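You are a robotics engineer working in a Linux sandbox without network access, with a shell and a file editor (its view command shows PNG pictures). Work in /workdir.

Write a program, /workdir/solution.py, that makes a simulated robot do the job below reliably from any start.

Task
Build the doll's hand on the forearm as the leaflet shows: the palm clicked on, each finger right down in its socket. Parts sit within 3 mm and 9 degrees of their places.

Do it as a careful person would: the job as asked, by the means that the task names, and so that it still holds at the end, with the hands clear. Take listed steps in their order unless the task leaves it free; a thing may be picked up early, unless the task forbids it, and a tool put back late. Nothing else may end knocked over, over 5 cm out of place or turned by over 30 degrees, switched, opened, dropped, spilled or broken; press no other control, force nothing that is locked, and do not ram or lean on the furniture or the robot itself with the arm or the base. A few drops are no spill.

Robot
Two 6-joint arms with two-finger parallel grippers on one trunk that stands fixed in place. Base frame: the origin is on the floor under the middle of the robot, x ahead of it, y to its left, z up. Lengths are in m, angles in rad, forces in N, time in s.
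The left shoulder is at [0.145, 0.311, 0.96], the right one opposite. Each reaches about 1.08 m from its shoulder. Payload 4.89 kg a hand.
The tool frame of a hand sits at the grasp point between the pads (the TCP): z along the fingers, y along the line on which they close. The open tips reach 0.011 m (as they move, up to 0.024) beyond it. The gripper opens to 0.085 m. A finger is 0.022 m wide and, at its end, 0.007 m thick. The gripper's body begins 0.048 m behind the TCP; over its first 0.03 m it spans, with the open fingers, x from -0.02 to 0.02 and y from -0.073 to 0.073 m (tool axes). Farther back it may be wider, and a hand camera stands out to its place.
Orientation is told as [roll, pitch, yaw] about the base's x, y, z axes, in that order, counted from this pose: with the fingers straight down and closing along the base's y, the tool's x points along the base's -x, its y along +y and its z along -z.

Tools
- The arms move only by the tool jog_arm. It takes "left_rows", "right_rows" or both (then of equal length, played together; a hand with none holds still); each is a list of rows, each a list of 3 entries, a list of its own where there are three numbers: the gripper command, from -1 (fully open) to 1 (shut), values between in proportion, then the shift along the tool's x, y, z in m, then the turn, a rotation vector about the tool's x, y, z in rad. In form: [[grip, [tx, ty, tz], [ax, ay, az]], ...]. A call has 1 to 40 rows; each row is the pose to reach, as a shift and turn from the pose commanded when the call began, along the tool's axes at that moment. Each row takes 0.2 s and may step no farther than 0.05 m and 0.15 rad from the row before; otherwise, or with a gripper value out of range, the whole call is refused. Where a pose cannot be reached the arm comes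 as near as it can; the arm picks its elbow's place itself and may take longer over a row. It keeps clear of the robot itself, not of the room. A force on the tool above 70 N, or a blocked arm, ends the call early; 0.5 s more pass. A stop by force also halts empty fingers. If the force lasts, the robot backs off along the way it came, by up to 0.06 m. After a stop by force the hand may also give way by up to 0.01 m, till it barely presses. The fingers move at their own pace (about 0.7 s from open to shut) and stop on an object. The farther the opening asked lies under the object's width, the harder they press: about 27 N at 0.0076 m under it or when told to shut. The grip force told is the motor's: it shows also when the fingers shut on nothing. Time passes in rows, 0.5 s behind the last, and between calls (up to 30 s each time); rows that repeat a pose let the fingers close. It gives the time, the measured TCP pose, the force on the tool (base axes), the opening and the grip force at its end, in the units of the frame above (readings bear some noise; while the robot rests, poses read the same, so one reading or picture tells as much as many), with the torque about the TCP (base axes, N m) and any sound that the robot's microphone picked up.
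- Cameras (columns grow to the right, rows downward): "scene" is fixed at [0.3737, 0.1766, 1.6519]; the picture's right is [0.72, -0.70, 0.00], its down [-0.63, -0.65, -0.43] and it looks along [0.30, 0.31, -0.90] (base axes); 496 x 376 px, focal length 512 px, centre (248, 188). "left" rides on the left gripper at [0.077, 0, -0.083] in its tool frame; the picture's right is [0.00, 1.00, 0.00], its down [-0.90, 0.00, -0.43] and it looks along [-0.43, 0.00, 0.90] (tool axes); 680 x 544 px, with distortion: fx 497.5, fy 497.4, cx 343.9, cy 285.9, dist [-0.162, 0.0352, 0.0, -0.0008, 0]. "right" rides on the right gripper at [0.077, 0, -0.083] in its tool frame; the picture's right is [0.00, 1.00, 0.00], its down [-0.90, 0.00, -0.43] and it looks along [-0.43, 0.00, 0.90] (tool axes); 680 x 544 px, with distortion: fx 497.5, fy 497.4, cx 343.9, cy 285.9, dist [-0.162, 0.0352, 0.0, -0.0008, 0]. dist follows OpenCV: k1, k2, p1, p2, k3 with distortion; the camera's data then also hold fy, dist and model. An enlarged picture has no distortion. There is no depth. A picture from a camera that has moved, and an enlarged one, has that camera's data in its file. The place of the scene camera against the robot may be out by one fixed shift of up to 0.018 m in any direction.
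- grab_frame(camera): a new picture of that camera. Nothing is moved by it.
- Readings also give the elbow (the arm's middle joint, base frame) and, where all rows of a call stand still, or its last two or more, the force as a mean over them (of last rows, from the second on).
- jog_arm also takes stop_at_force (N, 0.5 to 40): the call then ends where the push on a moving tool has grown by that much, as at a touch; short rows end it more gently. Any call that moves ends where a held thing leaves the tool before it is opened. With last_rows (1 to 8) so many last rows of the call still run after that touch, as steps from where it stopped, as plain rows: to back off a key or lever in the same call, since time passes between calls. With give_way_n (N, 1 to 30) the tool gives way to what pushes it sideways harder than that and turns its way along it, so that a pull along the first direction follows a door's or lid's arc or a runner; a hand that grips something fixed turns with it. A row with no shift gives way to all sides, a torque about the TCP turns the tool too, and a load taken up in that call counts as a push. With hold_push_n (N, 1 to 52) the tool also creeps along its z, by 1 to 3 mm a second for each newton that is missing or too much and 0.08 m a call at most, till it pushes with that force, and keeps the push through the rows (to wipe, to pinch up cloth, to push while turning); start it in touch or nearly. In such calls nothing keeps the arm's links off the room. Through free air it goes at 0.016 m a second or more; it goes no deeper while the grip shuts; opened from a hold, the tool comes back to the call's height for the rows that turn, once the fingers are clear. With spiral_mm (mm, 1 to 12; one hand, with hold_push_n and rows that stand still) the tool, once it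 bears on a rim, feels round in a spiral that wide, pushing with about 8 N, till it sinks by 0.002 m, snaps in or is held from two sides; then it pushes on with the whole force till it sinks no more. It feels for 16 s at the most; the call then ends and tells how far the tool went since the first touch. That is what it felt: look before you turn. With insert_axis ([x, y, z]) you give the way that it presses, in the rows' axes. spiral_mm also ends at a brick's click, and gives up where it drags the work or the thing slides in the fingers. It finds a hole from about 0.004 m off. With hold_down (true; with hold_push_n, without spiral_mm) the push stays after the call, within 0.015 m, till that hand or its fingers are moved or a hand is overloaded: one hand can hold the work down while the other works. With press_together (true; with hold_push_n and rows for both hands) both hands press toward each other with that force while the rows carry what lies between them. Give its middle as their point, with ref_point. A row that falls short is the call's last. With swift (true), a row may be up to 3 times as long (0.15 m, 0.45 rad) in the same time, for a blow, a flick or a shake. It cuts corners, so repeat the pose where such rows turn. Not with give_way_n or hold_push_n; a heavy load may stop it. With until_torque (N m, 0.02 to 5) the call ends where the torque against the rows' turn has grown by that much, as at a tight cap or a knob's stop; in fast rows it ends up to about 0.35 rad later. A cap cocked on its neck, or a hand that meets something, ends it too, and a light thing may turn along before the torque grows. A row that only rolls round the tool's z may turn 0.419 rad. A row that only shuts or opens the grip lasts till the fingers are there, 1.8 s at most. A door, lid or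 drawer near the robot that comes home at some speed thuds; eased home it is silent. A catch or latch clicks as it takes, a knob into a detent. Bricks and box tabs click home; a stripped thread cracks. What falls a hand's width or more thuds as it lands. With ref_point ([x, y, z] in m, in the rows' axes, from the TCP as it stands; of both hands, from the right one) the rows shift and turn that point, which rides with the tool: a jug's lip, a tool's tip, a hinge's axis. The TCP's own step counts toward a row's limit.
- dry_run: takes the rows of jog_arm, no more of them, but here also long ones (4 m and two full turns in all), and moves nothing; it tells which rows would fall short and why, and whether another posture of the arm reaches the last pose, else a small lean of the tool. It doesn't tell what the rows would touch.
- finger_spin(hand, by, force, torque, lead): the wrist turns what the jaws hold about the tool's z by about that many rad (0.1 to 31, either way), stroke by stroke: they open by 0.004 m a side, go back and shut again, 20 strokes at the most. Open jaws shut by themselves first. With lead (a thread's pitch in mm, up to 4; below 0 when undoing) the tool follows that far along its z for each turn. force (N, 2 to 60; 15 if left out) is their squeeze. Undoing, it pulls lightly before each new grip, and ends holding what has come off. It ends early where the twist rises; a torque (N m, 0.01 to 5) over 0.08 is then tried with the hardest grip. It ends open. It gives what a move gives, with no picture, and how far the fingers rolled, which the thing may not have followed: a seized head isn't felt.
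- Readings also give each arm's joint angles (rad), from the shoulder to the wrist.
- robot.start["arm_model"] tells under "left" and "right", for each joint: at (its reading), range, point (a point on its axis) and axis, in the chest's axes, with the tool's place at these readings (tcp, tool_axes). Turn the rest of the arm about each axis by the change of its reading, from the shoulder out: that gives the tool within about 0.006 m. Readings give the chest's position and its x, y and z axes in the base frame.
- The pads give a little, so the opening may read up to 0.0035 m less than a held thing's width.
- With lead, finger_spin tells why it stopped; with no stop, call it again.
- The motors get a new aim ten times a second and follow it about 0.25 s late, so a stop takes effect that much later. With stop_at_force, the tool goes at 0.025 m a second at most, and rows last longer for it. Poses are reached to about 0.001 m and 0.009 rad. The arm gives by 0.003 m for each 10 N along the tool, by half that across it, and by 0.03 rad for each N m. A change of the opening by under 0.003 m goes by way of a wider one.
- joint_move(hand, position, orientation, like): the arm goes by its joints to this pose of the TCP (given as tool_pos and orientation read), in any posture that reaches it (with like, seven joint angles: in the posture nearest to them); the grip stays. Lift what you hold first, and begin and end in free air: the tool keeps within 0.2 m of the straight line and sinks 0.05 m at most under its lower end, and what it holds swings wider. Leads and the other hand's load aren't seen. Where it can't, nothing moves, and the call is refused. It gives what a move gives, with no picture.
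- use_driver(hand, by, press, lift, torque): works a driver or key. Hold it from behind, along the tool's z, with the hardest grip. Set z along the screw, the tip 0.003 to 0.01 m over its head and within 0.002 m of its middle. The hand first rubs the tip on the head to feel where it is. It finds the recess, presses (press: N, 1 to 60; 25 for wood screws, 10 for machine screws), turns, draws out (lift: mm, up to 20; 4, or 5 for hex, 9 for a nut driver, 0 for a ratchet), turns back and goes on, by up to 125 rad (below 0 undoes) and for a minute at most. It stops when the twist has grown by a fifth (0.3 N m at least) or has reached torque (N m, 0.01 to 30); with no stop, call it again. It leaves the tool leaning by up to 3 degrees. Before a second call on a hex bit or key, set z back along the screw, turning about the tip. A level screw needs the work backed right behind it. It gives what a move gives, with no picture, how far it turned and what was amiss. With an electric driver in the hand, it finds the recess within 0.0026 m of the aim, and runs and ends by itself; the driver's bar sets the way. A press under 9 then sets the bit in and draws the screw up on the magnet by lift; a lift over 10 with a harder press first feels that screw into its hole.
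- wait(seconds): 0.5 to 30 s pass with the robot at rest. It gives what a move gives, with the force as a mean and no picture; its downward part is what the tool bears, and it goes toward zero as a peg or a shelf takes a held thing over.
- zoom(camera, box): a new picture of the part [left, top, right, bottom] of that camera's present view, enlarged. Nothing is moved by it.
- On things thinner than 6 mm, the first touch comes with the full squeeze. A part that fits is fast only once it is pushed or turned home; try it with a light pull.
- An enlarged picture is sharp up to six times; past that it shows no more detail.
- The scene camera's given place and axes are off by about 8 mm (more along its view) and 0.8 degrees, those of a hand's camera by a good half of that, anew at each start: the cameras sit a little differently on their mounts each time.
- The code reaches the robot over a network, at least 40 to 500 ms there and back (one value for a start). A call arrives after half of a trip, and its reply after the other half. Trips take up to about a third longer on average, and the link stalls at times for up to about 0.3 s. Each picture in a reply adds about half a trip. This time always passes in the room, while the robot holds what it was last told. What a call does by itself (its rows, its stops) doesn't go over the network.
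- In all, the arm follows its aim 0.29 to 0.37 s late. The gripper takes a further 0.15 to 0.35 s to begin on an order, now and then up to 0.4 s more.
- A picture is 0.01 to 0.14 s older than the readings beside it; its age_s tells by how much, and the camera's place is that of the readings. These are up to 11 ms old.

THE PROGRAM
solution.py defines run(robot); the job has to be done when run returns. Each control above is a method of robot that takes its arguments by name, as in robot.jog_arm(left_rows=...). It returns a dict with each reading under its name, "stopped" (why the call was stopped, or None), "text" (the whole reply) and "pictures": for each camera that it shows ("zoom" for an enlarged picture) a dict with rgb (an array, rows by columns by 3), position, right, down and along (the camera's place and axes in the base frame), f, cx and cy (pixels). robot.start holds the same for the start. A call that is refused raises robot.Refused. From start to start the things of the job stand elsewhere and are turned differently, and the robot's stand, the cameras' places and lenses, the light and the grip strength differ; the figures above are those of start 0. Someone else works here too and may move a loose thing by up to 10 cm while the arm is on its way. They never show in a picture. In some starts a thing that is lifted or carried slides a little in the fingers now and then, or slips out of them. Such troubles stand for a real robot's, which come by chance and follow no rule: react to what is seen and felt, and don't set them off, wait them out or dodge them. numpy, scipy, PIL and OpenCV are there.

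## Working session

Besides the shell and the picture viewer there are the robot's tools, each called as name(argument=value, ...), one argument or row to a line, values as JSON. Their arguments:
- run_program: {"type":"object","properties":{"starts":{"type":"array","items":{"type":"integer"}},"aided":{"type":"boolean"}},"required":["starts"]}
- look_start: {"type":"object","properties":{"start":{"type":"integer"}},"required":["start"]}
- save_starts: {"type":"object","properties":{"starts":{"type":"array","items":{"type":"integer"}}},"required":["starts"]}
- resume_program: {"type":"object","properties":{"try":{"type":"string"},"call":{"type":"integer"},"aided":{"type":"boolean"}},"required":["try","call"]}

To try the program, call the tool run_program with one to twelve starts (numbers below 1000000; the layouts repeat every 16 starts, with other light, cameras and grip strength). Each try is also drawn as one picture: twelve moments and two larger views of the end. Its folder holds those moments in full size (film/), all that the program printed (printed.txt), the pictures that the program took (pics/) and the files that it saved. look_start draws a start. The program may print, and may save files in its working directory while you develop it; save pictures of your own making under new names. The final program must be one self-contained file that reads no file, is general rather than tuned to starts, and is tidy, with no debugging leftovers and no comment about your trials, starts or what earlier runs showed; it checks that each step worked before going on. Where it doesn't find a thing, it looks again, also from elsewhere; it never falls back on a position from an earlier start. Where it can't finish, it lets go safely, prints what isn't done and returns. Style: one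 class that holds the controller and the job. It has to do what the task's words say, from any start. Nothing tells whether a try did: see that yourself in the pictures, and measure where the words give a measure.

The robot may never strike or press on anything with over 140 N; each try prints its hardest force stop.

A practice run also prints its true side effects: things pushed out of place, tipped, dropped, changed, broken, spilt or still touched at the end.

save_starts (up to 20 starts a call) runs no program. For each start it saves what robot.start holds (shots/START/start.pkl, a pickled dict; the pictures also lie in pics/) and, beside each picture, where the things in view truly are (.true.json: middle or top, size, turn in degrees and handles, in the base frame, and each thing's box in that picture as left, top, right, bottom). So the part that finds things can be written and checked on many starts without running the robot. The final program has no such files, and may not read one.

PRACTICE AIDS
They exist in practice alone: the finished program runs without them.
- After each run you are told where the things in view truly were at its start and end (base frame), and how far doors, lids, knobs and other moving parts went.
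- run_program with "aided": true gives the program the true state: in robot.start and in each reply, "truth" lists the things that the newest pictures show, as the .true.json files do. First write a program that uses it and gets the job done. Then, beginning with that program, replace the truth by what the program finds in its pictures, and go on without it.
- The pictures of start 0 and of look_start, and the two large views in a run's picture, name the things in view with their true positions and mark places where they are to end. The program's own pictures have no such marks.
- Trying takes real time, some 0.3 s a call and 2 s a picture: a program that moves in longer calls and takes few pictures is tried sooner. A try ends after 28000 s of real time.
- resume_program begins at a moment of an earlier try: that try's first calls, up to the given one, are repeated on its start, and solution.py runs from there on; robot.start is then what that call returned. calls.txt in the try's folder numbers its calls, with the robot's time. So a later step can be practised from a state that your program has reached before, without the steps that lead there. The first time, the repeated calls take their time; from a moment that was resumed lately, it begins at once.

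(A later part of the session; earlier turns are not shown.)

```bash
cd /workdir/dev; sed -n 520,960p core.py
```

```text
            if seen[:, 2].min() < 0.02 or turned_away:
                continue
            pixels = picture.centre + picture.f * seen[:, :2] / seen[:, 2:]
            order = cv2.convexHull(pixels.astype(np.float32), returnPoints=False).ravel()
            order = np.r_[order, order[0]]
            sides = np.diff(pixels[order], axis=0)
            lengths = norm(sides, axis=1) + 1e-9
            hulls.append(SimpleNamespace(part=part, depth=middle[2], points=part.points[order], pixels=pixels[order],
                                         lengths=lengths, normals=sides[:, ::-1] * [1, -1] / lengths[:, None]))
        for hull in hulls:
            run = np.r_[0, np.cumsum(hull.lengths)]
            count = int(np.clip(run[-1] * hull.depth / picture.f / (0.8 * MM), 16, 64))
            at = (np.arange(count) + 0.5) * run[-1] / count
            side = np.searchsorted(run, at) - 1
            share = ((at - run[side]) / hull.lengths[side])[:, None]
            points = hull.points[side] * (1 - share) + hull.points[side + 1] * share
            pixels = self.pixels(picture, apply(pose, points))
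            keep, hole = self.shows(picture, apply(pose, points)), hull.part.kind == 'hole'
            for other in hulls:
                if other is not hull and other.part.kind == hull.part.kind != 'face':
                    inside = (pixels @ other.normals.T - (other.pixels[:-1] * other.normals).sum(1)).max(1) < 1
                    blends_in = other.part.colour == hull.part.colour and (hull.part.colour in HUES or not hole)
                    if other.depth < hull.depth or blends_in:
                        keep &= inside == hole
            if keep.any():
                yield hull.part.colour, points[keep], pixels[keep], hull.normals[side[keep]] * (-1 if hole else 1)

    def edges(self, picture, shape, pose, reach):
        """Matches the outline with edges within reach. Rows: point, normal of the edge's plane of sight, strength."""
        blur = max(1.5, 0.25 * reach * picture.f / max((inv(self.camera(picture)) @ pose)[2, 3], 0.05))
        taps = np.arange(-21, 22) / 3
        tried = taps[9:-9]
        gap = taps[:, None] - tried
        inner, outer = (np.maximum(sign * gap, 0) * np.exp(-gap ** 2 / 2) for sign in (-1, 1))
        inner, outer = inner / inner.sum(0), outer / outer.sum(0)
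        rows = [np.zeros((0, 7))]
        for colour, points, pixels, normals in self.outline(picture, shape, pose):
            lines = (pixels[:, None] + normals[:, None] * (taps * blur)[:, None]).astype(np.float32)
            hue, light = (cv2.remap(image, lines, None, cv2.INTER_LINEAR, borderMode=cv2.BORDER_REPLICATE)
                          for image in (self.colour_map(picture, colour), picture.light))
            step = hue @ (inner - outer)
            strength = np.maximum(step, 0)
            if colour not in HUES:
                strength += 0.4 * (hue @ inner) * (step > -0.2) * ramp(np.abs(light @ (inner - outer)), 0, 0.4)
            best = (strength * (1 - 0.02 * tried ** 2)).argmax(1)
            found = pixels + normals * (tried[best] * blur)[:, None]
            planes = np.c_[normals, -(normals * (found - picture.centre)).sum(1) / picture.f]
            strength = ramp(strength[np.arange(len(best)), best], 0.12, 0.5) * (best > 0) * (best < len(tried) - 1)
            rows.append(np.c_[points, planes / norm(planes, axis=1)[:, None], strength])
        return np.vstack(rows)

    def fit(self, pictures, shape, guess, slack, axes, reaches=(4, 2.5, 1.5, 0.8, 0.8), start=None):
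        """Moves a shape onto its edges in the pictures. Gives the share of its outline that was found, and its pose.

        slack says how far the guess may be out, in mm and degrees, along and about the given axes.
        """
        stiffness = 1 / (np.array(slack) * [MM, MM, MM, DEG, DEG, DEG]) ** 2
        pose = guess if start is None else start
        moved = inv(axes) @ pose @ inv(guess) @ axes
        move = np.r_[moved[:3, 3], rotvec(moved)]
        for reach in reaches:
            rows = [(self.edges(p, shape, pose, reach * MM), inv(axes) @ self.camera(p), p.f) for p in pictures]
            points = apply(inv(axes) @ guess, np.vstack([r[:, :3] for r, _, _ in rows]))
            planes = np.vstack([r[:, 3:6] @ eye[:3, :3].T for r, eye, _ in rows])
            eyes = np.vstack([np.tile(eye[:3, 3], (len(r), 1)) for r, eye, _ in rows])
            noise = np.concatenate([np.full(len(r), max(0.25 * reach * MM, 0.7 * norm(eye[:3, 3]) / f))
                                    for r, eye, f in rows])
            strength = np.concatenate([r[:, 6] for r, _, _ in rows])
            if len(strength) < 10:
                return 0.0, guess
            for _ in range(3):
                turned = apply(turn(*move[3:]), points)
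                errors = (planes * (turned + move[:3] - eyes)).sum(1)
                slopes = np.c_[planes, np.cross(turned, planes)]
                weights = 0.3 * strength / (noise ** 2 + errors ** 2)
                move = move - np.linalg.solve(slopes.T * weights @ slopes + np.diag(stiffness),
                                              slopes.T @ (weights * errors) + stiffness * move)
            pose = axes @ shift(*move[:3]) @ turn(*move[3:]) @ inv(axes) @ guess
        return float((strength * np.exp(-0.5 * (errors / (1.5 * noise)) ** 2)).sum() / max(len(strength), 30)), pose

    def refit(self, item, pictures, slack):
        """Fits a thing where it is believed to be."""
        return self.fit(pictures, item.shape, item.pose, slack, shift(*apply(item.pose, item.middle)),
                        np.geomspace(4, item.coarseness, 5))

    def anchors(self, item, pictures, height):
        """Where the middle of a thing may be. Two pictures give the height as well."""
        if len(pictures) == 1:
            return self.spots(pictures[0], item, height)
        found = []
        eyes = [self.camera(picture)[:3, 3] for picture in pictures]
        for pair in product(*(self.spots(picture, item, height) for picture in pictures)):
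            rays = np.subtract(pair, eyes)
            ends = eyes + rays * np.linalg.lstsq(rays.T * [1, -1], eyes[1] - eyes[0], rcond=None)[0][:, None]
            if norm(ends[0] - ends[1]) < 0.5 * item.radii[1] * MM + 2 * MM and -0.06 < ends[0, 2] - height < 0.2:
                found.append(ends.mean(0))
        return found

    def stands_out(self, item, picture, pose):
        """From 0 to 1, how plainly a thing at a pose is in view, filled with its colour and surrounded by another."""
        own = [p for p in item.shape if p.colour == item.colour]
        filled = self.cover(picture, [apply(pose, p.points) for p in own if p.kind == 'solid'])
        if item is self.cuff or item is self.ring:
            filled &= ~np.logical_and(*(self.cover(picture, [apply(pose, p.points)]) for p in own if p.kind == 'hole'))
        elif pose[:3, 2] @ (self.camera(picture) - pose)[:3, 3] < 0:
            others = [p for p in item.shape if p.kind == 'solid' and p.colour != item.colour]
            filled &= ~self.cover(picture, [apply(pose, p.points) for p in others])
        band = int(0.25 * np.sqrt(filled.sum())) + 3
        around = cv2.blur(filled * np.uint8(255), (band, band)) > 0
        colour, free = self.colour_map(picture, item.colour), ~picture.hidden
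        inside, outside = (colour[where & free].sum() / (1 + (where & free).sum())
                           for where in (filled, around & ~filled))
        return ramp(inside - outside, 0.1, 0.45) * ramp(self.shows(picture, apply(pose, item.skin)).mean(), 0.3, 0.7)

    def match(self, item, pictures, anchor, rests):
        """Tries every way in which a thing may lie at a place. Gives the best score and its pose."""
        reaches = np.geomspace(max(4, item.radii[1] / 2), item.coarseness, 7)
        slab = item.colour == 'board'
        height_slack = 0.3 if slab else (8 if item is self.stand else 3) * len(pictures) ** 2
        trials = []
        for rest, tilt in rests:
            middle = anchor
            if len(pictures) == 1 and not slab:
                height = self.bench + 5 * MM + (item.middle - item.skin) @ rest[2, :3]
                middle = self.on_plane(pictures[0], self.pixels(pictures[0], anchor), height.max())
            guess = shift(*middle - apply(rest, item.middle)) @ rest
            problem = pictures, item.shape, guess, (30, 30, height_slack, tilt, tilt, 30), shift(*middle)
            trials.append((0, guess, problem, 0.04 * (tilt < 5)))
        for stage, count in ((reaches[:3], 5 + len(rests) // 4), (reaches[2:5], 5)):
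            trials = [(*self.fit(*problem, stage, start), problem, bonus) for _, start, problem, bonus in trials]
            trials = sorted(trials, key=lambda trial: -trial[0] - 3 * trial[3])[:count]
        best = 0, None
        for _, start, problem, bonus in trials:
            quality, pose = self.fit(*problem, reaches[4:], start)
            if not bonus and quality > 0.7 * max(best[0], GOOD_FIT):
                tips = [problem[4] @ spin @ turn(0.3, 0, 0) @ inv(problem[4] @ spin) @ pose for spin in spins(4)]
                fits = [self.fit(*problem, reaches[3:], tip) for tip in tips]
                quality, pose = max([(quality, pose), *fits], key=first)
            if quality + bonus > best[0]:
                score = (quality + bonus) * max(self.stands_out(item, picture, pose) for picture in pictures)
                best = max(best, (score, pose), key=first)
        return best

    def worth_a_look(self, item, place):
        """Whether a place is near the stand, not in the air, and has not been searched for the thing in vain.

        Of the two wooden slabs, the rack is the one that fingers were seen standing in.
        """
        if item.colour == 'board':
            return (self.rack.last_seen is not None and norm(place - self.rack.last_seen) < 0.1) == (item is self.rack)
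        away, height = norm((place - self.stand.pose[:3, 3])[:2]), place[2] - self.bench
        return (away < 0.4 and -0.01 < height and (height < 0.07 or away < 0.08)
                and all(norm((place - lead)[:2]) > 0.025 for lead in item.false_leads))

    def detect(self, item, pictures, near=None, least=GOOD_FIT):
        """The best pose of a thing on any likely patch, or None. A rival of like colour must not fit better."""
        rests = item.rests + ([(self.seat(item), 10)] if near is not None else [])
        rivals = {'ring': (self.tang, 0), 'tang': (self.ring, 0), 'yellow finger': (self.tang, 0.25)}
        rival, lead = rivals.get(item.name, (None, 0))
        best = least, None
        views = pictures[:1] if item.colour == 'board' else pictures
        for anchor in self.anchors(item, views, max(self.bench + item.middle[2], 0 if near is None else near[2])):
            if item is self.stand or self.worth_a_look(item, anchor) and (near is None or norm(anchor - near) < 0.06):
                score, pose = self.match(item, pictures, anchor, rests)
                if (score > best[0] and not all(self.in_clutter(picture, item, pose) for picture in pictures)
                        and not (rival and self.match(rival, pictures, anchor, rival.rests)[0] > score + lead)):
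                    best = score, pose
        return best[1]

    def settled(self, part, pose):
        """A round part's pose with its y level; squared up, and laid on the bench or a slab, if it nearly is so."""
        heading, tilt = bearing(pose[:3, 2]), np.arccos(np.clip(pose[2, 2], -1, 1))
        if part.kind == 'hoop' and tilt > np.pi / 2:
            heading, tilt = heading + np.pi, np.pi - tilt
        square = np.round(tilt / (np.pi / 2)) * np.pi / 2
        if abs(tilt - square) < (12 if part.kind == 'hoop' else 3.5) * DEG:
            rest = turn(0, 0, heading) @ turn(0, square, 0)
        else:
            rest = turn(0, 0, heading) @ turn(0, tilt, 0)
        pose = shift(*apply(pose, part.middle) - apply(rest, part.middle)) @ rest
        gap = min(self.bench + MM * np.array([0, 8, 20, 25]) - apply(pose, part.skin)[:, 2].min(), key=abs)
        return shift(0, 0, gap) @ pose if abs(gap) < 3 * MM and (part.kind == 'hoop' or tilt > 0.3) else pose

    # What is where

    def seat(self, part):
        return self.stand.pose @ part.seat

    def loose(self):
        """The things on the bench whose places are known, without the stand and what is built on it."""
        return [item for item in (self.board, self.tang, self.rack, *self.parts)
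                if item.pose is not None and not item.done]

    def clouds(self, without=None):
        """Surface points of every thing whose place is known."""
        return [apply(self.seat(item) if item.done else item.pose, item.skin)
                for item in (self.stand, self.board, self.tang, self.rack, *self.parts)
                if item is not without and (item.done or item.pose is not None)]

    def behind_parts(self, pictures, *shown, stand=None):
        """The pictures with the held part and the built ones left out, except those to be shown."""
        stand = self.stand.pose if stand is None else stand
        bodies = [apply(stand @ part.seat, part.skin) for part in self.parts if part.done and part not in shown]
        if self.held:
            bodies.append(apply(self.tool @ self.held.pose, self.held.part.skin))
        return [self.hide(picture, bodies) for picture in pictures]

    def on_bench(self, picture):
        """The picture for finding loose parts: the stand is left out, and large things not of wood are clutter."""
        base, *bodies = [p.points for p in self.stand.shape[1:]] + [block(19, 0.5, 5, 19) + [0, -35 * MM, 0]]
        if self.cuff.done:
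            bodies.append(apply(self.cuff.seat, self.cuff.skin))
        picture = self.hide(picture, [apply(self.stand.pose, body) for body in bodies])
        base, plain = self.cover(picture, [apply(self.stand.pose, base)]), self.colour_map(picture, 'plain')
        if (base & (plain > 0.5)).any():
            paler = ramp(picture.light - np.percentile(picture.light[base & (plain > 0.5)], 40), 0.2, 0.45)
            plain = np.where(base, plain * paler, plain).astype(np.float32)
        size = 0.04 * picture.f / norm(self.on_plane(picture, picture.centre, self.bench) - picture.frame[:3, 3])
        foreign = cv2.blur(np.maximum(plain, self.colour_map(picture, 'teal')) * ~base, (int(size),) * 2) > 0.5
        core = cv2.distanceTransform(foreign.astype(np.uint8), cv2.DIST_L2, 3) > size
        picture.clutter = cv2.distanceTransform((~core).astype(np.uint8), cv2.DIST_L2, 3) < 1.1 * size
        picture.maps = {**picture.maps, 'plain': plain * ~picture.clutter}
        return picture

    def in_clutter(self, picture, item, pose):
        body = apply(pose, item.skin)
        pixel = self.pixels(picture, np.r_[body[:, :2].mean(0), body[:, 2].min()]).astype(int)[::-1]
        return picture.clutter[tuple(np.clip(pixel, 0, np.array(picture.clutter.shape) - 1))]

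    def clear_sight(self, tool, point, without=None):
        """From 0 to 1, how well the camera sees past the known things to a point."""
        ray = (tool @ self.camera_on_tool)[:3, 3] - point
        offsets = np.vstack([point + [0, 1, 0.1]] + self.clouds(without)) - point
        offsets = offsets[offsets[:, 2] > 5 * MM]
        along = offsets @ ray / norm(ray)
        return min((norm(offsets - np.outer(along, ray / norm(ray)), axis=1) / (0.012 + 0.1 * np.abs(along))).min(), 1)

    def track_stand(self, pictures, slack=4, guesses=()):
        """Refits the stand with the palm on it, if that is built. Tells whether it is about where it was."""
        shape = self.stand.shape
        if self.palm.done:
            shape = shape[:2] + palm_shape(self.palm.seat)
        views = [(guess, self.behind_parts(pictures, self.palm, stand=guess)) for guess in (self.stand.pose, *guesses)]
        quality, pose = max((self.fit(view, shape, guess, on_level(slack), guess, np.geomspace(reach, 0.7, 7))
                             for guess, view in views for reach in (2.5, 2 * slack)), key=first)
        if quality > GOOD_FIT:
            self.stand.pose = pose
        return quality > GOOD_FIT

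    def look_twice(self, point, distance, zoom, part=None):
        """Two pictures of a point, a little apart (across a lying finger), from where the least is in the way."""
        heading, pairs = self.posture(shift(*point) @ DOWN)[0][0], []
        lying = part in self.fingers and abs(part.pose[2, 2]) < 0.7
        for lean, yaw in product((0.35, 0.05, -0.2), (0, -1.3, 1.3)):
            along = bearing(part.pose[:3, 2]) if lying else heading + yaw
            side = apply(turn(0, 0, along), [0, 0.2 * distance, 0])
            pairs.append([self.view(point + offset, distance, lean, yaw) for offset in (side, -side)])
        pair = max(pairs, key=lambda pair: round(5 * min(self.clear_sight(tool, point, part) for tool in pair)))
        pictures = []
        for tool in sorted(pair, key=lambda tool: norm((tool - self.tool)[:3, 3])):
            self.fly(tool)
            pictures.append(self.snap(point, zoom))
        return pictures

    def places(self, likely, spacing, radius):
        """Places on the bench to look at, the nearest to the likely place first."""
        centre = self.stand.pose if self.stand.pose is not None else shift(*likely)
        steps = spacing * np.arange(-2, 3)
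        grid = [apply(centre, [x, y, 0]) for x, y in product(steps, steps[1:-1]) if np.hypot(x, y) < radius]
        grid.sort(key=lambda place: norm((place - likely)[:2]))
        grid = [np.r_[place[:2], self.bench] for place in [likely] + grid]
        return [place for place in grid if 0.3 < norm((place - self.shoulder)[:2]) < 1.05]

    def find_stand(self):
        """Finds the stand by its teal sleeve: first where the scene camera shows that colour, then all around."""
        self.mount, self.stand.pose = np.eye(4), None
        scene = self.develop(self.robot.grab_frame(camera='scene')['pictures']['scene'])
        self.balance(scene)
        hints = self.spots(scene, self.stand, self.bench + self.stand.middle[2], 3)
        hints = [hint for hint in hints if 0.35 < norm((hint - self.shoulder)[:2]) < 0.95]
        for place in hints + self.places(self.shoulder + [0.6, -0.1, 0], 0.25, 0.4):
            pictures = self.look_twice(place, 0.42, 1.2)
            self.balance(pictures[0])
            self.stand.pose = self.detect(self.stand, pictures)
            if self.stand.pose is not None:
                self.bench = self.stand.pose[2, 3]
                return
        raise Setback('the stand is nowhere to be seen')

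    def calibrate(self):
        """Looks at the stand from several sides and solves for its pose and the seat of the camera on the hand."""
        pictures, rows = [], []
        top = apply(self.stand.pose, [0, 0, 0.085])
        sides = (0.24, 0.1, 0), (0.2, 0.1, -1.2), (0.22, 0.75, -1.2), (0.2, 0.75, 1.2), (0.22, 0.1, 1.2)
        for distance, lean, yaw in sides:
            self.fly(self.view(top, distance, lean, yaw))
            pictures.append(self.snap(top - [0, 0, 0.02], 2.4))
            for miss in [(0, 0, 0), (0.015, 0, 0), (-0.015, 0, 0), (0, 0.015, 0), (0, -0.015, 0)]:
                quality, pose = self.fit(pictures[-1:], self.stand.shape, shift(*miss) @ self.stand.pose,
                                         (15, 15, 15, 1, 1, 3), shift(*top), (16, 10, 7, 4, 2.5, 1.5, 0.8, 0.8))
                if quality > GOOD_FIT:
                    break
            else:
                raise Setback('the stand has moved')
            rows.append(self.edges(pictures[-1], self.stand.shape, pose, 0.8 * MM))

        def poses(x):
            return self.mount @ shift(*x[:3]) @ turn(*x[3:6]), shift(*x[6:9]) @ upright @ turn(0, 0, x[9])

        def misses(x):
            mount, stand = poses(x)
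            return np.concatenate([np.sqrt(r[:, 6]) * (r[:, 3:6] * apply(inv(p.frame @ mount) @ stand, r[:, :3])).sum(1)
                                   for p, r in zip(pictures, rows)]) / MM

        for _ in range(2):
            upright = shift(*self.stand.pose[:3, 3]) @ turn(0, 0, bearing(self.stand.pose[:3, 0]))
            solution = least_squares(misses, np.zeros(10), loss='soft_l1', f_scale=0.15, x_scale=MM)
            self.mount, self.stand.pose = poses(solution.x)
            rows = [self.edges(picture, self.stand.shape, self.stand.pose, 0.8 * MM) for picture in pictures]
        if any(self.fit([picture], self.stand.shape, self.stand.pose, [0.01] * 6, shift(*top), [0.8])[0] < 0.35
               for picture in pictures):
            raise Setback('the views of the stand do not agree')
        self.bench = self.stand.pose[2, 3]

    def front_yaw(self):
        """The turn from the arm's heading at which the camera faces the stand's front."""
        return wrap(bearing(self.stand.pose[:3, 1]) - self.posture(self.stand.pose @ DOWN)[0][0])

    def find_front(self):
        """Turns the stand's frame so that the side with the brass plate is its -y."""
        if abs(self.front_yaw()) > np.pi / 2:
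            self.stand.pose = self.stand.pose @ turn(0, 0, np.pi)
        for _ in range(2):
            self.fly(self.view(apply(self.stand.pose, [0, 0, 0.06]), 0.28, 0.85, np.clip(self.front_yaw(), -2.4, 2.4)))
            picture = self.snap(apply(self.stand.pose, [0, 0, 0.045]), 2.5)
            if not self.track_stand([picture]):
                raise Setback('the stand has moved')
            face = MM * np.array([[(x, -35, z) for x in range(-40, 41)] for z in range(7, 17)])
            pixels = self.pixels(picture, apply(self.stand.pose, face)).astype(np.float32)
            light = cv2.remap(picture.light, pixels, None, cv2.INTER_LINEAR)
            if light[:, 23:58].std() > 0.05 + 2 * min(light[:, :15].std(), light[:, -15:].std()):
                return
            self.stand.pose = self.stand.pose @ turn(0, 0, np.pi)
        raise Setback('the FRONT plate is not to be seen')

    def follow_stand(self):
        """Finds the stand, which may have been moved, by the outline of its base or of the base's top face."""
        before = self.stand.pose
        for place in self.places(before[:3, 3], 0.12, 0.13):
            self.fly(self.view(place + [0.04, 0, 0.05], 0.36))
            picture = self.snap(place + [0, 0, 0.05], 1.4)
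            patch = SimpleNamespace(colour='plain', radii=(0, 52, 60))
            spots = [spot for height in (0.02, 0.05) for spot in self.spots(picture, patch, self.bench + height)]
            ways = [way for way in np.subtract([before[:3, 3], *spots], before[:3, 3]) * [1, 1, 0] if norm(way) < 0.16]
            guesses = [shift(*way) @ before @ turn(0, 0, angle * DEG) for way in ways for angle in range(-60, 61, 15)]
            poses = []
            for base in (piece('plain', block(*BASE, bottom, 25)) for bottom in (0, 24)):
                fits = [self.fit([picture], [base], guess, on_level(15), guess, np.geomspace(25, 1, 8))
                        for guess in guesses]
                poses += [pose for _, pose in sorted(fits, key=first)
                          if self.shows(picture, apply(pose, base.points)).mean() > 0.7][-3:]
            if self.track_stand([picture], 4, poses):
                return
        raise Setback('the stand is nowhere to be seen')

    def take_stock(self, pictures, without=None):
        """Brings the places of the loose things up to date, the plainest first so that none is taken for another."""
        known = [without] if without and without.pose is not None else []
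        pictures = [self.on_bench(picture) for picture in self.behind_parts(pictures)]
        for item in (*self.fingers, self.board, self.rack, self.cuff, self.palm, self.tang, self.ring):
            slab = item.colour == 'board'
            if slab and item.pose is not None and not self.worth_a_look(item, item.pose[:3, 3]):
                item.pose = None
            if not item.done and item is not without:
                bodies = [apply(other.pose, p.points) for other in known + slab * [self.stand] for p in other.shape
                          if slab or p.colour != 'board']
                views = [self.hide(picture, bodies) for picture in pictures]
                if item.pose is not None and np.mean([self.shows(p, apply(item.pose, item.skin)) for p in views]) > 0.6:
                    slack = (5, 5, 0.1, 0.1, 0.1, 3) if slab else (5, 5, len(views) ** 2, 2, 2, 5)
                    quality, pose = self.refit(item, views, slack)
                    there = quality > 0.8 * GOOD_FIT and self.worth_a_look(item, apply(pose, item.middle))
                    item.pose = pose if there else None
                if item.pose is None:
                    item.pose = self.detect(item, views)
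                if item.pose is not None:
                    known.append(item)
            upright = item in self.fingers and item.pose is not None and item.pose[2, 2] > 0.99
            if upright and item.pose[2, 3] < self.bench + 0.02:
                self.rack.last_seen = item.pose[:3, 3]

    def inspect(self, part, pose):
        """Takes a close look, from two sides, at where a part may be. Tells whether it is there."""
        part.pose, point = pose, apply(pose, part.middle)
        pictures = self.look_twice(point, 0.28, 2.5, part)
        part.pose = self.detect(part, [self.on_bench(picture) for picture in pictures], near=point)
        self.take_stock(pictures, without=part)
        if part.pose is None:
            if point[2] < self.bench + 0.07:
                part.false_leads.append(point)
            return False
        if part is not self.palm:
            part.pose = self.settled(part, part.pose)
        part.last_seen = apply(part.pose, part.middle)
        return True

    def locate(self, part):
        """Finds a part: where it was last seen, on the hand if it was near that, else on sweeps of the bench."""
        if part.pose is not None and self.inspect(part, part.pose):
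            return
        likely = part.last_seen
        if likely is None:
            likely = apply(self.stand.pose, [-0.12 if part.kind == 'finger' else 0.14, 0.04, 0])
        by_the_hand = norm((likely - self.stand.pose[:3, 3])[:2]) < 0.1
        for lean, yaw, least in ((0.35, 0, 0.4), (0, 0, 0.3), (0.35, -1.3, 0.2), (0.35, 1.3, 0.2)):
            if (by_the_hand or least < 0.4) and self.inspect(part, self.seat(part)):
                return
            for place in self.places(likely, 0.17, 0.4):
                self.fly(self.view(place, 0.38, lean, yaw))
                self.overview = picture = self.snap(place, 1.4)
                self.take_stock([picture])
                for _ in range(4):
                    if part.pose is None:
                        part.pose = self.detect(part, self.behind_parts([self.on_bench(picture)]), least=least)
                    if part.pose is None:
                        break
                    if self.inspect(part, part.pose):
                        return
            part.false_leads = []
        raise GiveUp(f'the {part.name} is nowhere to be seen')

    # Planning

    def crowding(self, tool, grip, obstacles, way):
        """The cost of little room around the gripper, on its way to a tool pose and when it leaves along a way."""
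        room = grip.leeway + 4 * (apply(tool, grip.corners)[:, 2].min() - self.bench)
        back, out = tool @ shift(0, 0, -grip.run_in), shift(*way / 2) @ tool
        rising = (shift(0, 0, up) @ low for up in (0, 0.035, 0.07, 0.1, 0.13) for low in (out, back))
        for pose in (tool, (tool + back) / 2, shift(*way) @ tool, *rising):
            if room < MM:
                return np.inf
            x, y, z = pose[:3, :3].T @ obstacles.T - (pose[:3, 3] @ pose[:3, :3])[:, None]
```

```bash
cd /workdir/dev; sed -n 960,1410p core.py
```

```text
            x, y, z = pose[:3, :3].T @ obstacles.T - (pose[:3, 3] @ pose[:3, :3])[:, None]
            near = (z < 0.03) & (np.abs(y) < 0.085) & (np.abs(x) < np.where(z > -0.07, 0.03, 0.115))
            points = np.array([x[near], np.abs(y[near]), z[near]])
            low, high = grip.boxes[:, 0, :, None] - points, points - grip.boxes[:, 1, :, None]
            high[:, 2] = 4 * high[:, 2] + grip.leeway
            room = np.maximum(low, high).max(1).min(initial=room)
        return 8 * ramp(room, 6 * MM, 0) ** 2 if room >= MM else np.inf

    def cheapest(self, poses, extra, grip, obstacles, limit):
        """Of several poses of a part, the one that is easiest to reach with a grip: (cost, pose), or (limit, None)."""
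        tools = [pose @ grip.pose for pose in poses]
        costs = [self.effort(tool) for tool in tools]
        best = limit, None
        for i in np.argsort(costs):
            if costs[i] < best[0]:
                back = tools[i] @ shift(0, 0, -grip.run_in)
                approach = self.effort(back) + self.effort(self.overhead(back, self.bench + 0.26))
                cost = costs[i] + extra(tools[i]) + 0.1 * approach
                if cost < best[0]:
                    cost += self.crowding(tools[i], grip, obstacles, self.way_out(poses[i], grip))
                    best = min(best, (cost, poses[i]), key=first)
        return best

    def way_out(self, pose, grip):
        """Twice the shift that frees a held part: along its axis, straight up, or back along a long run-in."""
        if grip.run_in > 0.05 and pose[2, 3] < self.bench + 0.06:
            return -2 * grip.run_in * (pose @ grip.pose)[:3, 2]
        return 0.04 * (pose[:3, 2] if pose[2, 2] > 0.3 else np.array([0, 0, 1]))

    def plan(self, part):
        """The cheapest grasp that takes a part and seats it, or else lays it down in a way that was not yet tried."""
        obstacles = np.vstack(self.clouds(part))
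        starts = [part.pose @ spin for spin in part.turns]
        if part.kind == 'hoop' and part.pose[2, 2] < 0.5:
            starts += [start @ shift(*2 * part.middle) @ DOWN for start in starts]
        seats = [self.seat(part) @ spin for spin in part.turns]

        def tried(tool):
            return sum(6 * ramp(norm(tool - failed), 0.8, 0) for failed in self.failed_grasps)

        def askew(tool):
            return 0 if part is self.cuff else 1.5 * (1 - tool[:2, 0] @ self.stand.pose[:2, 0])

        berths = self.berths(part, obstacles)
        options = [(None, seats)] + [(lie, self.resting_places(part, part.lies[lie], berths))
                                     for lie in range(len(part.lies)) if lie not in part.lain]
        for manner in MANNERS:
            usable = [SimpleNamespace(**vars(grip) | manner) for grip in sorted(part.grips, key=lambda grip: grip.cost)]
            for lie, goals in options:
                least, best, tested, usable = np.inf, None, usable, []
                for grip in takewhile(lambda grip: grip.cost < least, tested):
                    take, start = self.cheapest(starts, tried, grip, obstacles, least - grip.cost)
                    if start is not None:
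                        usable.append(grip)
                        put, goal = self.cheapest(goals, askew, grip, obstacles, least - grip.cost - take)
                        if goal is not None:
                            least = grip.cost + take + put
                            best = SimpleNamespace(grip=grip, start=start, goal=goal, lie=lie,
                                                   awkward=take > 2.5 or manner is not MANNERS[0])
                if best:
                    return best
        part.lain = []
        return None

    def is_bare(self, place):
        """Whether the latest overview shows nothing but bright, wooden bench around a place."""
        picture, disc = self.overview, place + lathe((40, 0), (27, 0), (14, 0))
        if not self.shows(picture, disc).all():
            return False
        wood = self.colour_map(picture, 'plain') < 0.6
        bright = picture.light > np.percentile(picture.light[::8, ::8][wood[::8, ::8]], 80) - 0.5
        return (wood & bright)[tuple(self.pixels(picture, disc).astype(int).T[::-1])].all()

    def berths(self, part, obstacles):
        """Frames on free spots of the bench, board and rack, with x toward where the gripper can lean in from."""
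        spots = [apply(self.stand.pose @ spin, [radius, 0, 0]) for spin in spins(24) for radius in (0.1, 0.13, 0.16)]
        spots = [spot for spot in spots if self.is_bare(spot)] + [np.r_[apply(part.pose, part.middle)[:2], self.bench]]
        for slab, places in ((self.board, (-45, -15, 15, 45)), (self.rack, (-30, 0, 30))):
            if slab.pose is not None:
                spots += [apply(slab.pose, slab.middle + [0, y * MM, 0]) for y in places]
        leaning = grips(15, 40, (1,), leans=[45], off_centre=False)[0]
        ranked = [self.cheapest([shift(*spot) @ spin for spin in spins(24)], lambda tool: 0, leaning, obstacles, np.inf)
                  for spot in spots
                  if norm((obstacles[obstacles[:, 2] > spot[2] + 3 * MM] - spot)[:, :2], axis=1).min() > 0.035]
        return [frame for _, frame in sorted(ranked, key=first)[:8] if frame is not None]

    @staticmethod
    def resting_places(part, lies, berths):
        """Poses on the berths for a part that must be set down and taken anew, its top toward their open side."""
        places = []
        for rest in (spin @ lie for lie in lies for spin in spins(12)):
            if rest[0, 2] >= 0.99 * norm(rest[:2, 2]):
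                body = apply(rest, part.skin)
                places += [berth @ shift(*-body[:, :2].mean(0), -body[:, 2].min()) @ rest for berth in berths]
        return places

    # Handling a part

    def offset(self, part, pose):
        """Height over its seat, distance from the seat's axis and angle of a part at a pose."""
        error = inv(self.seat(part)) @ pose
        slant = norm(rotvec(error)) if part is self.palm else np.arccos(min(abs(error[2, 2]), 1))
        point = part.middle if part.kind == 'hoop' else np.array([0, 0, PEG * MM / 2])
        miss = apply(error, point) - point
        return miss[2], norm(miss[:2]), slant

    def sits(self, part):
        height, aside, slant = self.offset(part, part.pose)
        return (part.pressed or part.kind == 'hoop') and height < 2.8 * MM and aside < 2.5 * MM and slant < 11 * DEG

    def started(self, part):
        """Whether a part is so far in or on its seat that a push will bring it home."""
        if part.pose is None:
            return False
        height, aside, slant = self.offset(part, part.pose)
        return -4 * MM < height < part.entry - 2 * MM and aside < 3 * MM and slant < 11 * DEG

    def grasp(self, part, grip, start):
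        """Checks the part's place from close by, goes down on it gently and shuts the gripper."""
        self.failed_grasps.append(start @ grip.pose)
        self.set_opening(grip.opening, 1)
        self.fly(start @ grip.pose @ shift(0, 0, -grip.run_in))
        middle = apply(part.pose, part.middle)
        quality, pose = self.refit(part, [self.on_bench(self.snap(middle, 3))], (1.5, 1.5, 0.2, 0.2, 0.2, 2))
        if quality > 0.3 and norm(apply(pose, part.middle) - middle) < 4 * MM:
            start, part.pose = pose @ inv(part.pose) @ start, pose
        elif self.clear_sight(self.tool, middle, part) > 0.5:
            raise Setback(f'the {part.name} is not where it was')
        tool = start @ grip.pose
        self.creep(tool @ shift(0, 0, -0.03))
        self.creep(tool)
        self.set_opening(0, 4)
        if not -4 < self.opening - grip.width < max(2.5, 0.07 * grip.width):
            self.let_go(grip)
            raise Setback(f'the gripper missed the {part.name}')
        miss = (inv(self.tool) @ tool)[:3, 3] * [1, 0, 1]
        part.pressed = False
        self.held = SimpleNamespace(part=part, grip=grip, pose=shift(*miss) @ inv(grip.pose), taken=start)

    def let_go(self, grip):
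        if self.held:
            self.held.part.pose, self.held.part.last_seen = self.tool @ self.held.pose, self.tool[:3, 3]
            self.held = None
        self.set_opening(grip.opening)
        path = [self.aim @ shift(0, 0, -share * grip.run_in) for share in (0.3, 0.6, 0.9, 1.15, 1.3)]
        self.jog(path + path[-1:])
        self.grip = -1.0

    def lift(self):
        """Draws the held part clear of what it rests on; farther if that is the half-built hand."""
        share = 1.1 if self.held.taken[2, 3] > self.bench + 0.06 else 0.5
        self.move(shift(*share * self.way_out(self.held.taken, self.held.grip)) @ self.aim, 0.004)

    def track_held(self, picture):
        """Refits the held part, which may have slid between the pads."""
        part, pose = self.held.part, self.tool @ self.held.pose
        axes = self.tool @ shift(0, 0, 0.017)
        slack = (0.05, 0.3, 4, 0.5, 2, 0.5) if part is self.palm else (0.05, 0.3, 4, 0.2, 0.2, 0.2)
        starts = [axes @ shift(0, 0, slid * MM) @ inv(axes) @ pose for slid in (0, 4, 8)]
        quality, pose = max((self.fit([picture], part.shape, pose, slack, axes, (3, 2, 1.2, 0.8, 0.8), start)
                             for start in starts), key=first)
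        if quality > 0.3:
            self.held.pose = inv(self.tool) @ pose

    def holding_at(self, goal, height):
        """The tool pose that has the held part at a height over a goal."""
        return goal @ shift(0, 0, height) @ inv(self.held.pose)

    def look_over_stand(self, goal):
        """From above, checks where the stand is and how the part lies in the hand."""
        for _ in range(3):
            (heading, _, _, roll), _ = self.posture(self.stand.pose @ self.holding_at(goal, 0))
            top = apply(self.stand.pose, [0, 0, 0.1])
            self.fly(self.view(top + apply(turn(0, 0, heading + roll), [0.05, 0, 0]), 0.2, 0.42, roll))
            picture = self.snap((top + apply(self.tool @ self.held.pose, self.held.part.middle)) / 2, 1.7)
            self.track_held(picture)
            if self.track_stand([picture]):
                return
            self.follow_stand()
        raise Setback('the stand is not to be seen past the held part')

    def push_home(self, goal):
        """Presses the held part toward its seat, feeling for the way in at a rim. Tells whether it went in."""
        part, feel, self.sounds = self.held.part, {'give_way_n': 1}, ''
        for _ in range(2):
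            self.jog([self.aim] * (40 if part.kind == 'hoop' else 28), hold_push_n=part.push,
                     insert_axis=(-self.held.pose[:3, 2]).tolist(), **feel)
            height = (inv(self.stand.pose @ goal) @ self.tool @ self.held.pose)[2, 3]
            inside = height < part.entry - 4 * MM
            part.pressed = height < (8 if part.kind == 'hoop' else 2) * MM
            if 'snap' in self.sounds if part is self.palm else part.pressed:
                part.pressed = True
                return True
            feel = {} if inside and part.kind != 'hoop' else {'spiral_mm': 2.5}
        return inside

    def insert(self, goal):
        """Brings the held part over its seat, looks at both once more and puts it in."""
        part = self.held.part
        self.look_over_stand(goal)
        self.fly(self.holding_at(self.stand.pose @ goal, part.entry + 0.045))
        for attempt in range(3):
            self.creep(self.holding_at(self.stand.pose @ goal, part.entry + 7 * MM))
            picture = self.snap(apply(self.tool @ self.held.pose, part.middle / 2), 2.2)
            self.track_held(picture)
            in_view = self.shows(picture, apply(self.stand.pose @ goal, [(0, y, 0) for y in (-0.012, 0.012)])).any()
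            if not self.track_stand([picture], 2) and (in_view or attempt):
                self.look_over_stand(goal)
                self.fly(self.holding_at(self.stand.pose @ goal, part.entry + 0.045))
            self.creep(self.holding_at(self.stand.pose @ goal, part.entry + 3 * MM))
            if self.push_home(goal):
                return
        self.move(self.holding_at(self.stand.pose @ goal, part.entry + 0.03), 0.015)
        raise Setback(f'the {part.name} does not go in')

    def set_down(self, goal):
        """Lowers the held part onto a resting place and lets go."""
        def over(share):
            return shift(*share * self.way_out(goal, self.held.grip)) @ goal @ inv(self.held.pose)

        self.fly(over(0.75))
        self.track_held(self.snap(apply(self.tool @ self.held.pose, self.held.part.middle), 2.2))
        self.lower(over(-0.05))
        self.let_go(self.held.grip)

    def lower(self, target):
        self.move(target, 0.003, stop_at_force=4)

    def put_back(self):
        """Sets the held part down where it was taken, or else on whatever is below the hand."""
        grip = self.held.grip
        if not self.attempt(self.set_down, self.held.taken) and self.held:
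            self.attempt(self.lower, shift(0, 0, self.bench - self.aim[2, 3]) @ self.aim)
            self.let_go(grip)

    @staticmethod
    def gap(item, points):
        """How far the nearest of some points is from the footprint of the stand or the rack."""
        outside = np.abs(apply(inv(item.pose), points)[:, :2]) - item.skin.max(0)[:2]
        return norm(np.maximum(outside, 0), axis=1).min()

    def slide(self, item, part):
        """Slides the stand or the rack away from a part, not far from its own place. Tells whether it could."""
        known = [self.stand, *self.loose()]
        riders = [other for other in known if self.gap(item, [apply(other.pose, other.middle)]) == 0]
        fixed = np.vstack([apply(other.pose, other.skin) for other in known if other not in riders])
        body = apply(part.pose, part.skin)

        def room(way):
            return 2 * self.gap(item, body - way) + self.gap(item, [body.mean(0) - way])

        ways = [0.037 * spin[:3, 0] - item.slid for spin in spins(24)]
        ways = [way for way in ways
                if self.gap(item, fixed - way) > min(MM, self.gap(item, fixed)) and room(way) > room(0) + 0.025]
        if not ways or part in riders:
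            return False
        way = max(ways, key=room)
        core = apply(item.pose, item.skin * [0.87, 0.87, 1])
        obstacles = np.vstack([core, *self.clouds(item), fixed - way / 2, fixed - way])
        tools = [(item.pose @ grip.pose, grip) for grip in item.grips]
        cost, tool, grip = min(((grip.cost + self.effort(tool) + self.effort(shift(*way) @ tool)
                                 + self.crowding(tool, grip, obstacles, -0.08 * tool[:3, 2]), tool, grip)
                                for tool, grip in tools), key=first)
        if cost == np.inf:
            return False
        self.set_opening(grip.opening, 1)
        self.fly(tool @ shift(0, 0, -grip.run_in))
        self.creep(tool @ shift(0, 0, -0.015))
        self.creep(tool)
        self.set_opening(0, 4)
        if abs(self.opening - grip.width) < 4:
            self.move(shift(*way + [0, 0, MM]) @ tool, 0.004, rest=2, stop_at_force=25)
            way = (self.tool - tool)[:3, 3] * [1, 1, 0]
            item.slid = item.slid + way
            for rider in riders:
                rider.pose = shift(*way) @ rider.pose
        self.let_go(grip)
        self.follow_stand()
        return True

    def make_room(self, part):
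        """Moves what is closest to a part that is hard to take where it lies. Tells whether anything was moved."""
        body = apply(part.pose, part.skin)
        near = [(self.gap(item, body) / wanted, item) for item, wanted in ((self.stand, 0.05), (self.rack, 0.025))
                if item.pose is not None]
        return any(self.slide(item, part) for share, item in sorted(near, key=first) if share < 1)

    def flat_side(self):
        """The turn from the arm's heading at which the camera faces the nearer flat side of the hand."""
        yaw = self.front_yaw()
        return yaw if abs(yaw) < 1.8 else wrap(yaw + np.pi)

    def check(self, latest):
        """Looks at the hand from its flat side and marks which parts sit where they belong."""
        for _ in range(3):
            centre = apply(self.stand.pose, [0.008, 0, 0.125 if self.palm.done else 0.09])
            self.fly(self.view(centre, 0.26, 0.85, self.flat_side()))
            picture = self.snap(centre, 2.2)
            if self.track_stand([self.hide(picture, [apply(self.seat(latest), latest.skin)])]):
                break
            self.follow_stand()
        else:
            raise Setback('the stand is hard to make out')
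        for part in self.parts:
            if part is latest or part.done and part not in (self.cuff, self.palm):
                seat = self.seat(part)
                pictures = self.behind_parts([picture], part, self.palm, self.cuff)
                shape = [p for p in part.shape if p.kind != 'hole']
                problem = pictures, shape, seat, (0.7, 0.7, 5, 4, 4, 2), seat @ shift(0, 0, 6 * MM)
                reaches = np.geomspace(4, part.coarseness, 5)
                quality, pose = max((self.fit(*problem, reaches, seat @ shift(0, 0, height * MM))
                                     for height in (0, 6, 12)), key=first)
                part.pose = pose if quality > (0.15 if part is self.ring else 0.4) else None
                part.done = part.pose is not None and self.sits(part)

    def place(self, part):
        """Takes a part that was found and seats it, or else makes it easier to take."""
        plan = self.plan(part)
        if (plan is None or plan.awkward) and self.make_room(part):
            return
        if plan is None:
            for item in self.loose():
                item.pose = None
            raise Setback(f'there is no room to take the {part.name}')
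        self.grasp(part, plan.grip, plan.start)
        if plan.lie is not None:
            self.lift()
            self.set_down(plan.goal)
            part.lain.append(plan.lie)
            return
        if self.started(part):
            self.push_home(inv(self.stand.pose) @ shift(*(self.seat(part) - plan.start)[:3, 3]) @ plan.start)
        else:
            self.lift()
            self.insert(inv(self.stand.pose) @ plan.goal)
        self.let_go(plan.grip)
        self.check(part)

    def ring_lean(self):
        """How the ring is tipped on its seat, as a rotation vector, from its sideways lean in two close pictures."""
        seat, planes = self.seat(self.ring), []
        middle = seat @ shift(*self.ring.middle)
        band = [piece('gold', lathe((6.65, 0.5), (6.65, 7.5))), piece('gold', lathe((5.3, 7.7)), kind='hole')]
        for yaw in (-0.6, 0.6):
            self.fly(self.view(middle[:3, 3], 0.2, 1, self.flat_side() + yaw))
            picture = self.snap(middle[:3, 3], 5)
            quality, pose = self.fit([picture], band, seat, (3, 3, 3, 20, 20, 0.1), middle, (3, 2, 1.2, 0.8, 0.8))
            if quality < 0.2:
                raise Setback('the ring is hard to make out')
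            planes.append(np.cross((self.camera(picture) - pose)[:3, 3], pose[:3, 2]))
        axis = np.cross(*planes)
        return np.cross(seat[:3, 2], axis / (axis @ seat[:3, 2]))

    def right_ring(self, lean):
        """Takes the ring, which has slid the way it leans and stays tipped about the closing line, and sets it anew."""
        ring = self.ring
        aside = shift(*np.cross(lean, [0, 0, 5.5 * MM]))
        ring.pose, self.failed_grasps = aside @ self.seat(ring), []
        plan = self.plan(ring)
        if plan is None:
            raise Setback('there is no room to right the ring')
        self.grasp(ring, plan.grip, plan.start)
        middle = shift(*apply(self.held.pose, ring.middle))
        self.held.pose = middle @ turn(0, lean @ self.tool[:3, 1], 0) @ inv(middle) @ self.held.pose
        goal = inv(aside) @ self.held.taken
        self.move(self.holding_at(goal, 4 * MM), 0.002, rest=2)
        self.push_home(inv(self.stand.pose) @ goal)
        self.let_go(plan.grip)

    def level_ring(self):
        """The ring rests on a narrow rim and may tip as it is let go: rights it till it lies level."""
        for limit in np.linspace(6, 8, 10):
            self.ring.done = False
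            lean = self.ring_lean()
            if norm(lean) < limit * DEG:
                self.ring.done = True
                return
            self.right_ring(lean)
            self.check(self.ring)
            if not all(part.done for part in self.parts):
                break
        self.ring.done = False

    def build(self, part):
        """One try at a part, from wherever it is."""
        if part.pressed or self.started(part) or part.pose is None and part.last_seen is not None:
            self.check(part)
        if not (part.done or part.colour == 'plain' and self.started(part)):
            self.locate(part)
            part.done = self.sits(part)
        if not part.done:
            self.place(part)
        if part is self.ring and part.done:
            self.level_ring()

    def recover(self):
        """After a setback: puts back what is held and makes sure of the stand, with or without the palm on it."""
        if self.held:
            self.put_back()
        if not self.attempt(self.follow_stand):
            for part in self.parts[1:]:
                part.done = False
            self.follow_stand()

    def get_bearings(self):
        self.find_stand()
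        self.calibrate()
        self.find_front()

    def attempt(self, step, *arguments):
        try:
            step(*arguments)
            return True
        except (Setback, self.robot.Refused, ValueError, cv2.error) as trouble:
            print(f'Setback: {trouble}')
            return False

    def build_hand(self):
        self.park_right_arm()
        if not any(self.attempt(self.get_bearings) for _ in range(4)):
            raise GiveUp('the stand could not be made out')
        tries = {part.name: 0 for part in self.parts}
        while part := next((part for part in self.parts if not part.done), None):
            tries[part.name] += 1
            if self.knocks > 1:
                raise GiveUp('the arm keeps running into something')
            if tries[part.name] > 11:
                raise GiveUp(f'the {part.name} could not be put in place')
            if tries[part.name] % 4 == 0 and part.pose is not None:
                part.false_leads, part.pose = [apply(part.pose, part.middle)], None
            if not self.attempt(self.build, part):
                self.attempt(self.recover)
            elif part.done:
                self.failed_grasps = []

    def run(self):
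        try:
            self.build_hand()
            print('The hand is built.')
        except GiveUp as trouble:
            print(f'Stopped: {trouble}. Not done:', ', '.join(part.name for part in self.parts if not part.done))
        if self.held:
            self.attempt(self.put_back)
        self.attempt(self.move, shift(0, 0, 0.03) @ self.aloft(self.aim))


def run(robot):
    HandBuilder(robot).run()
```

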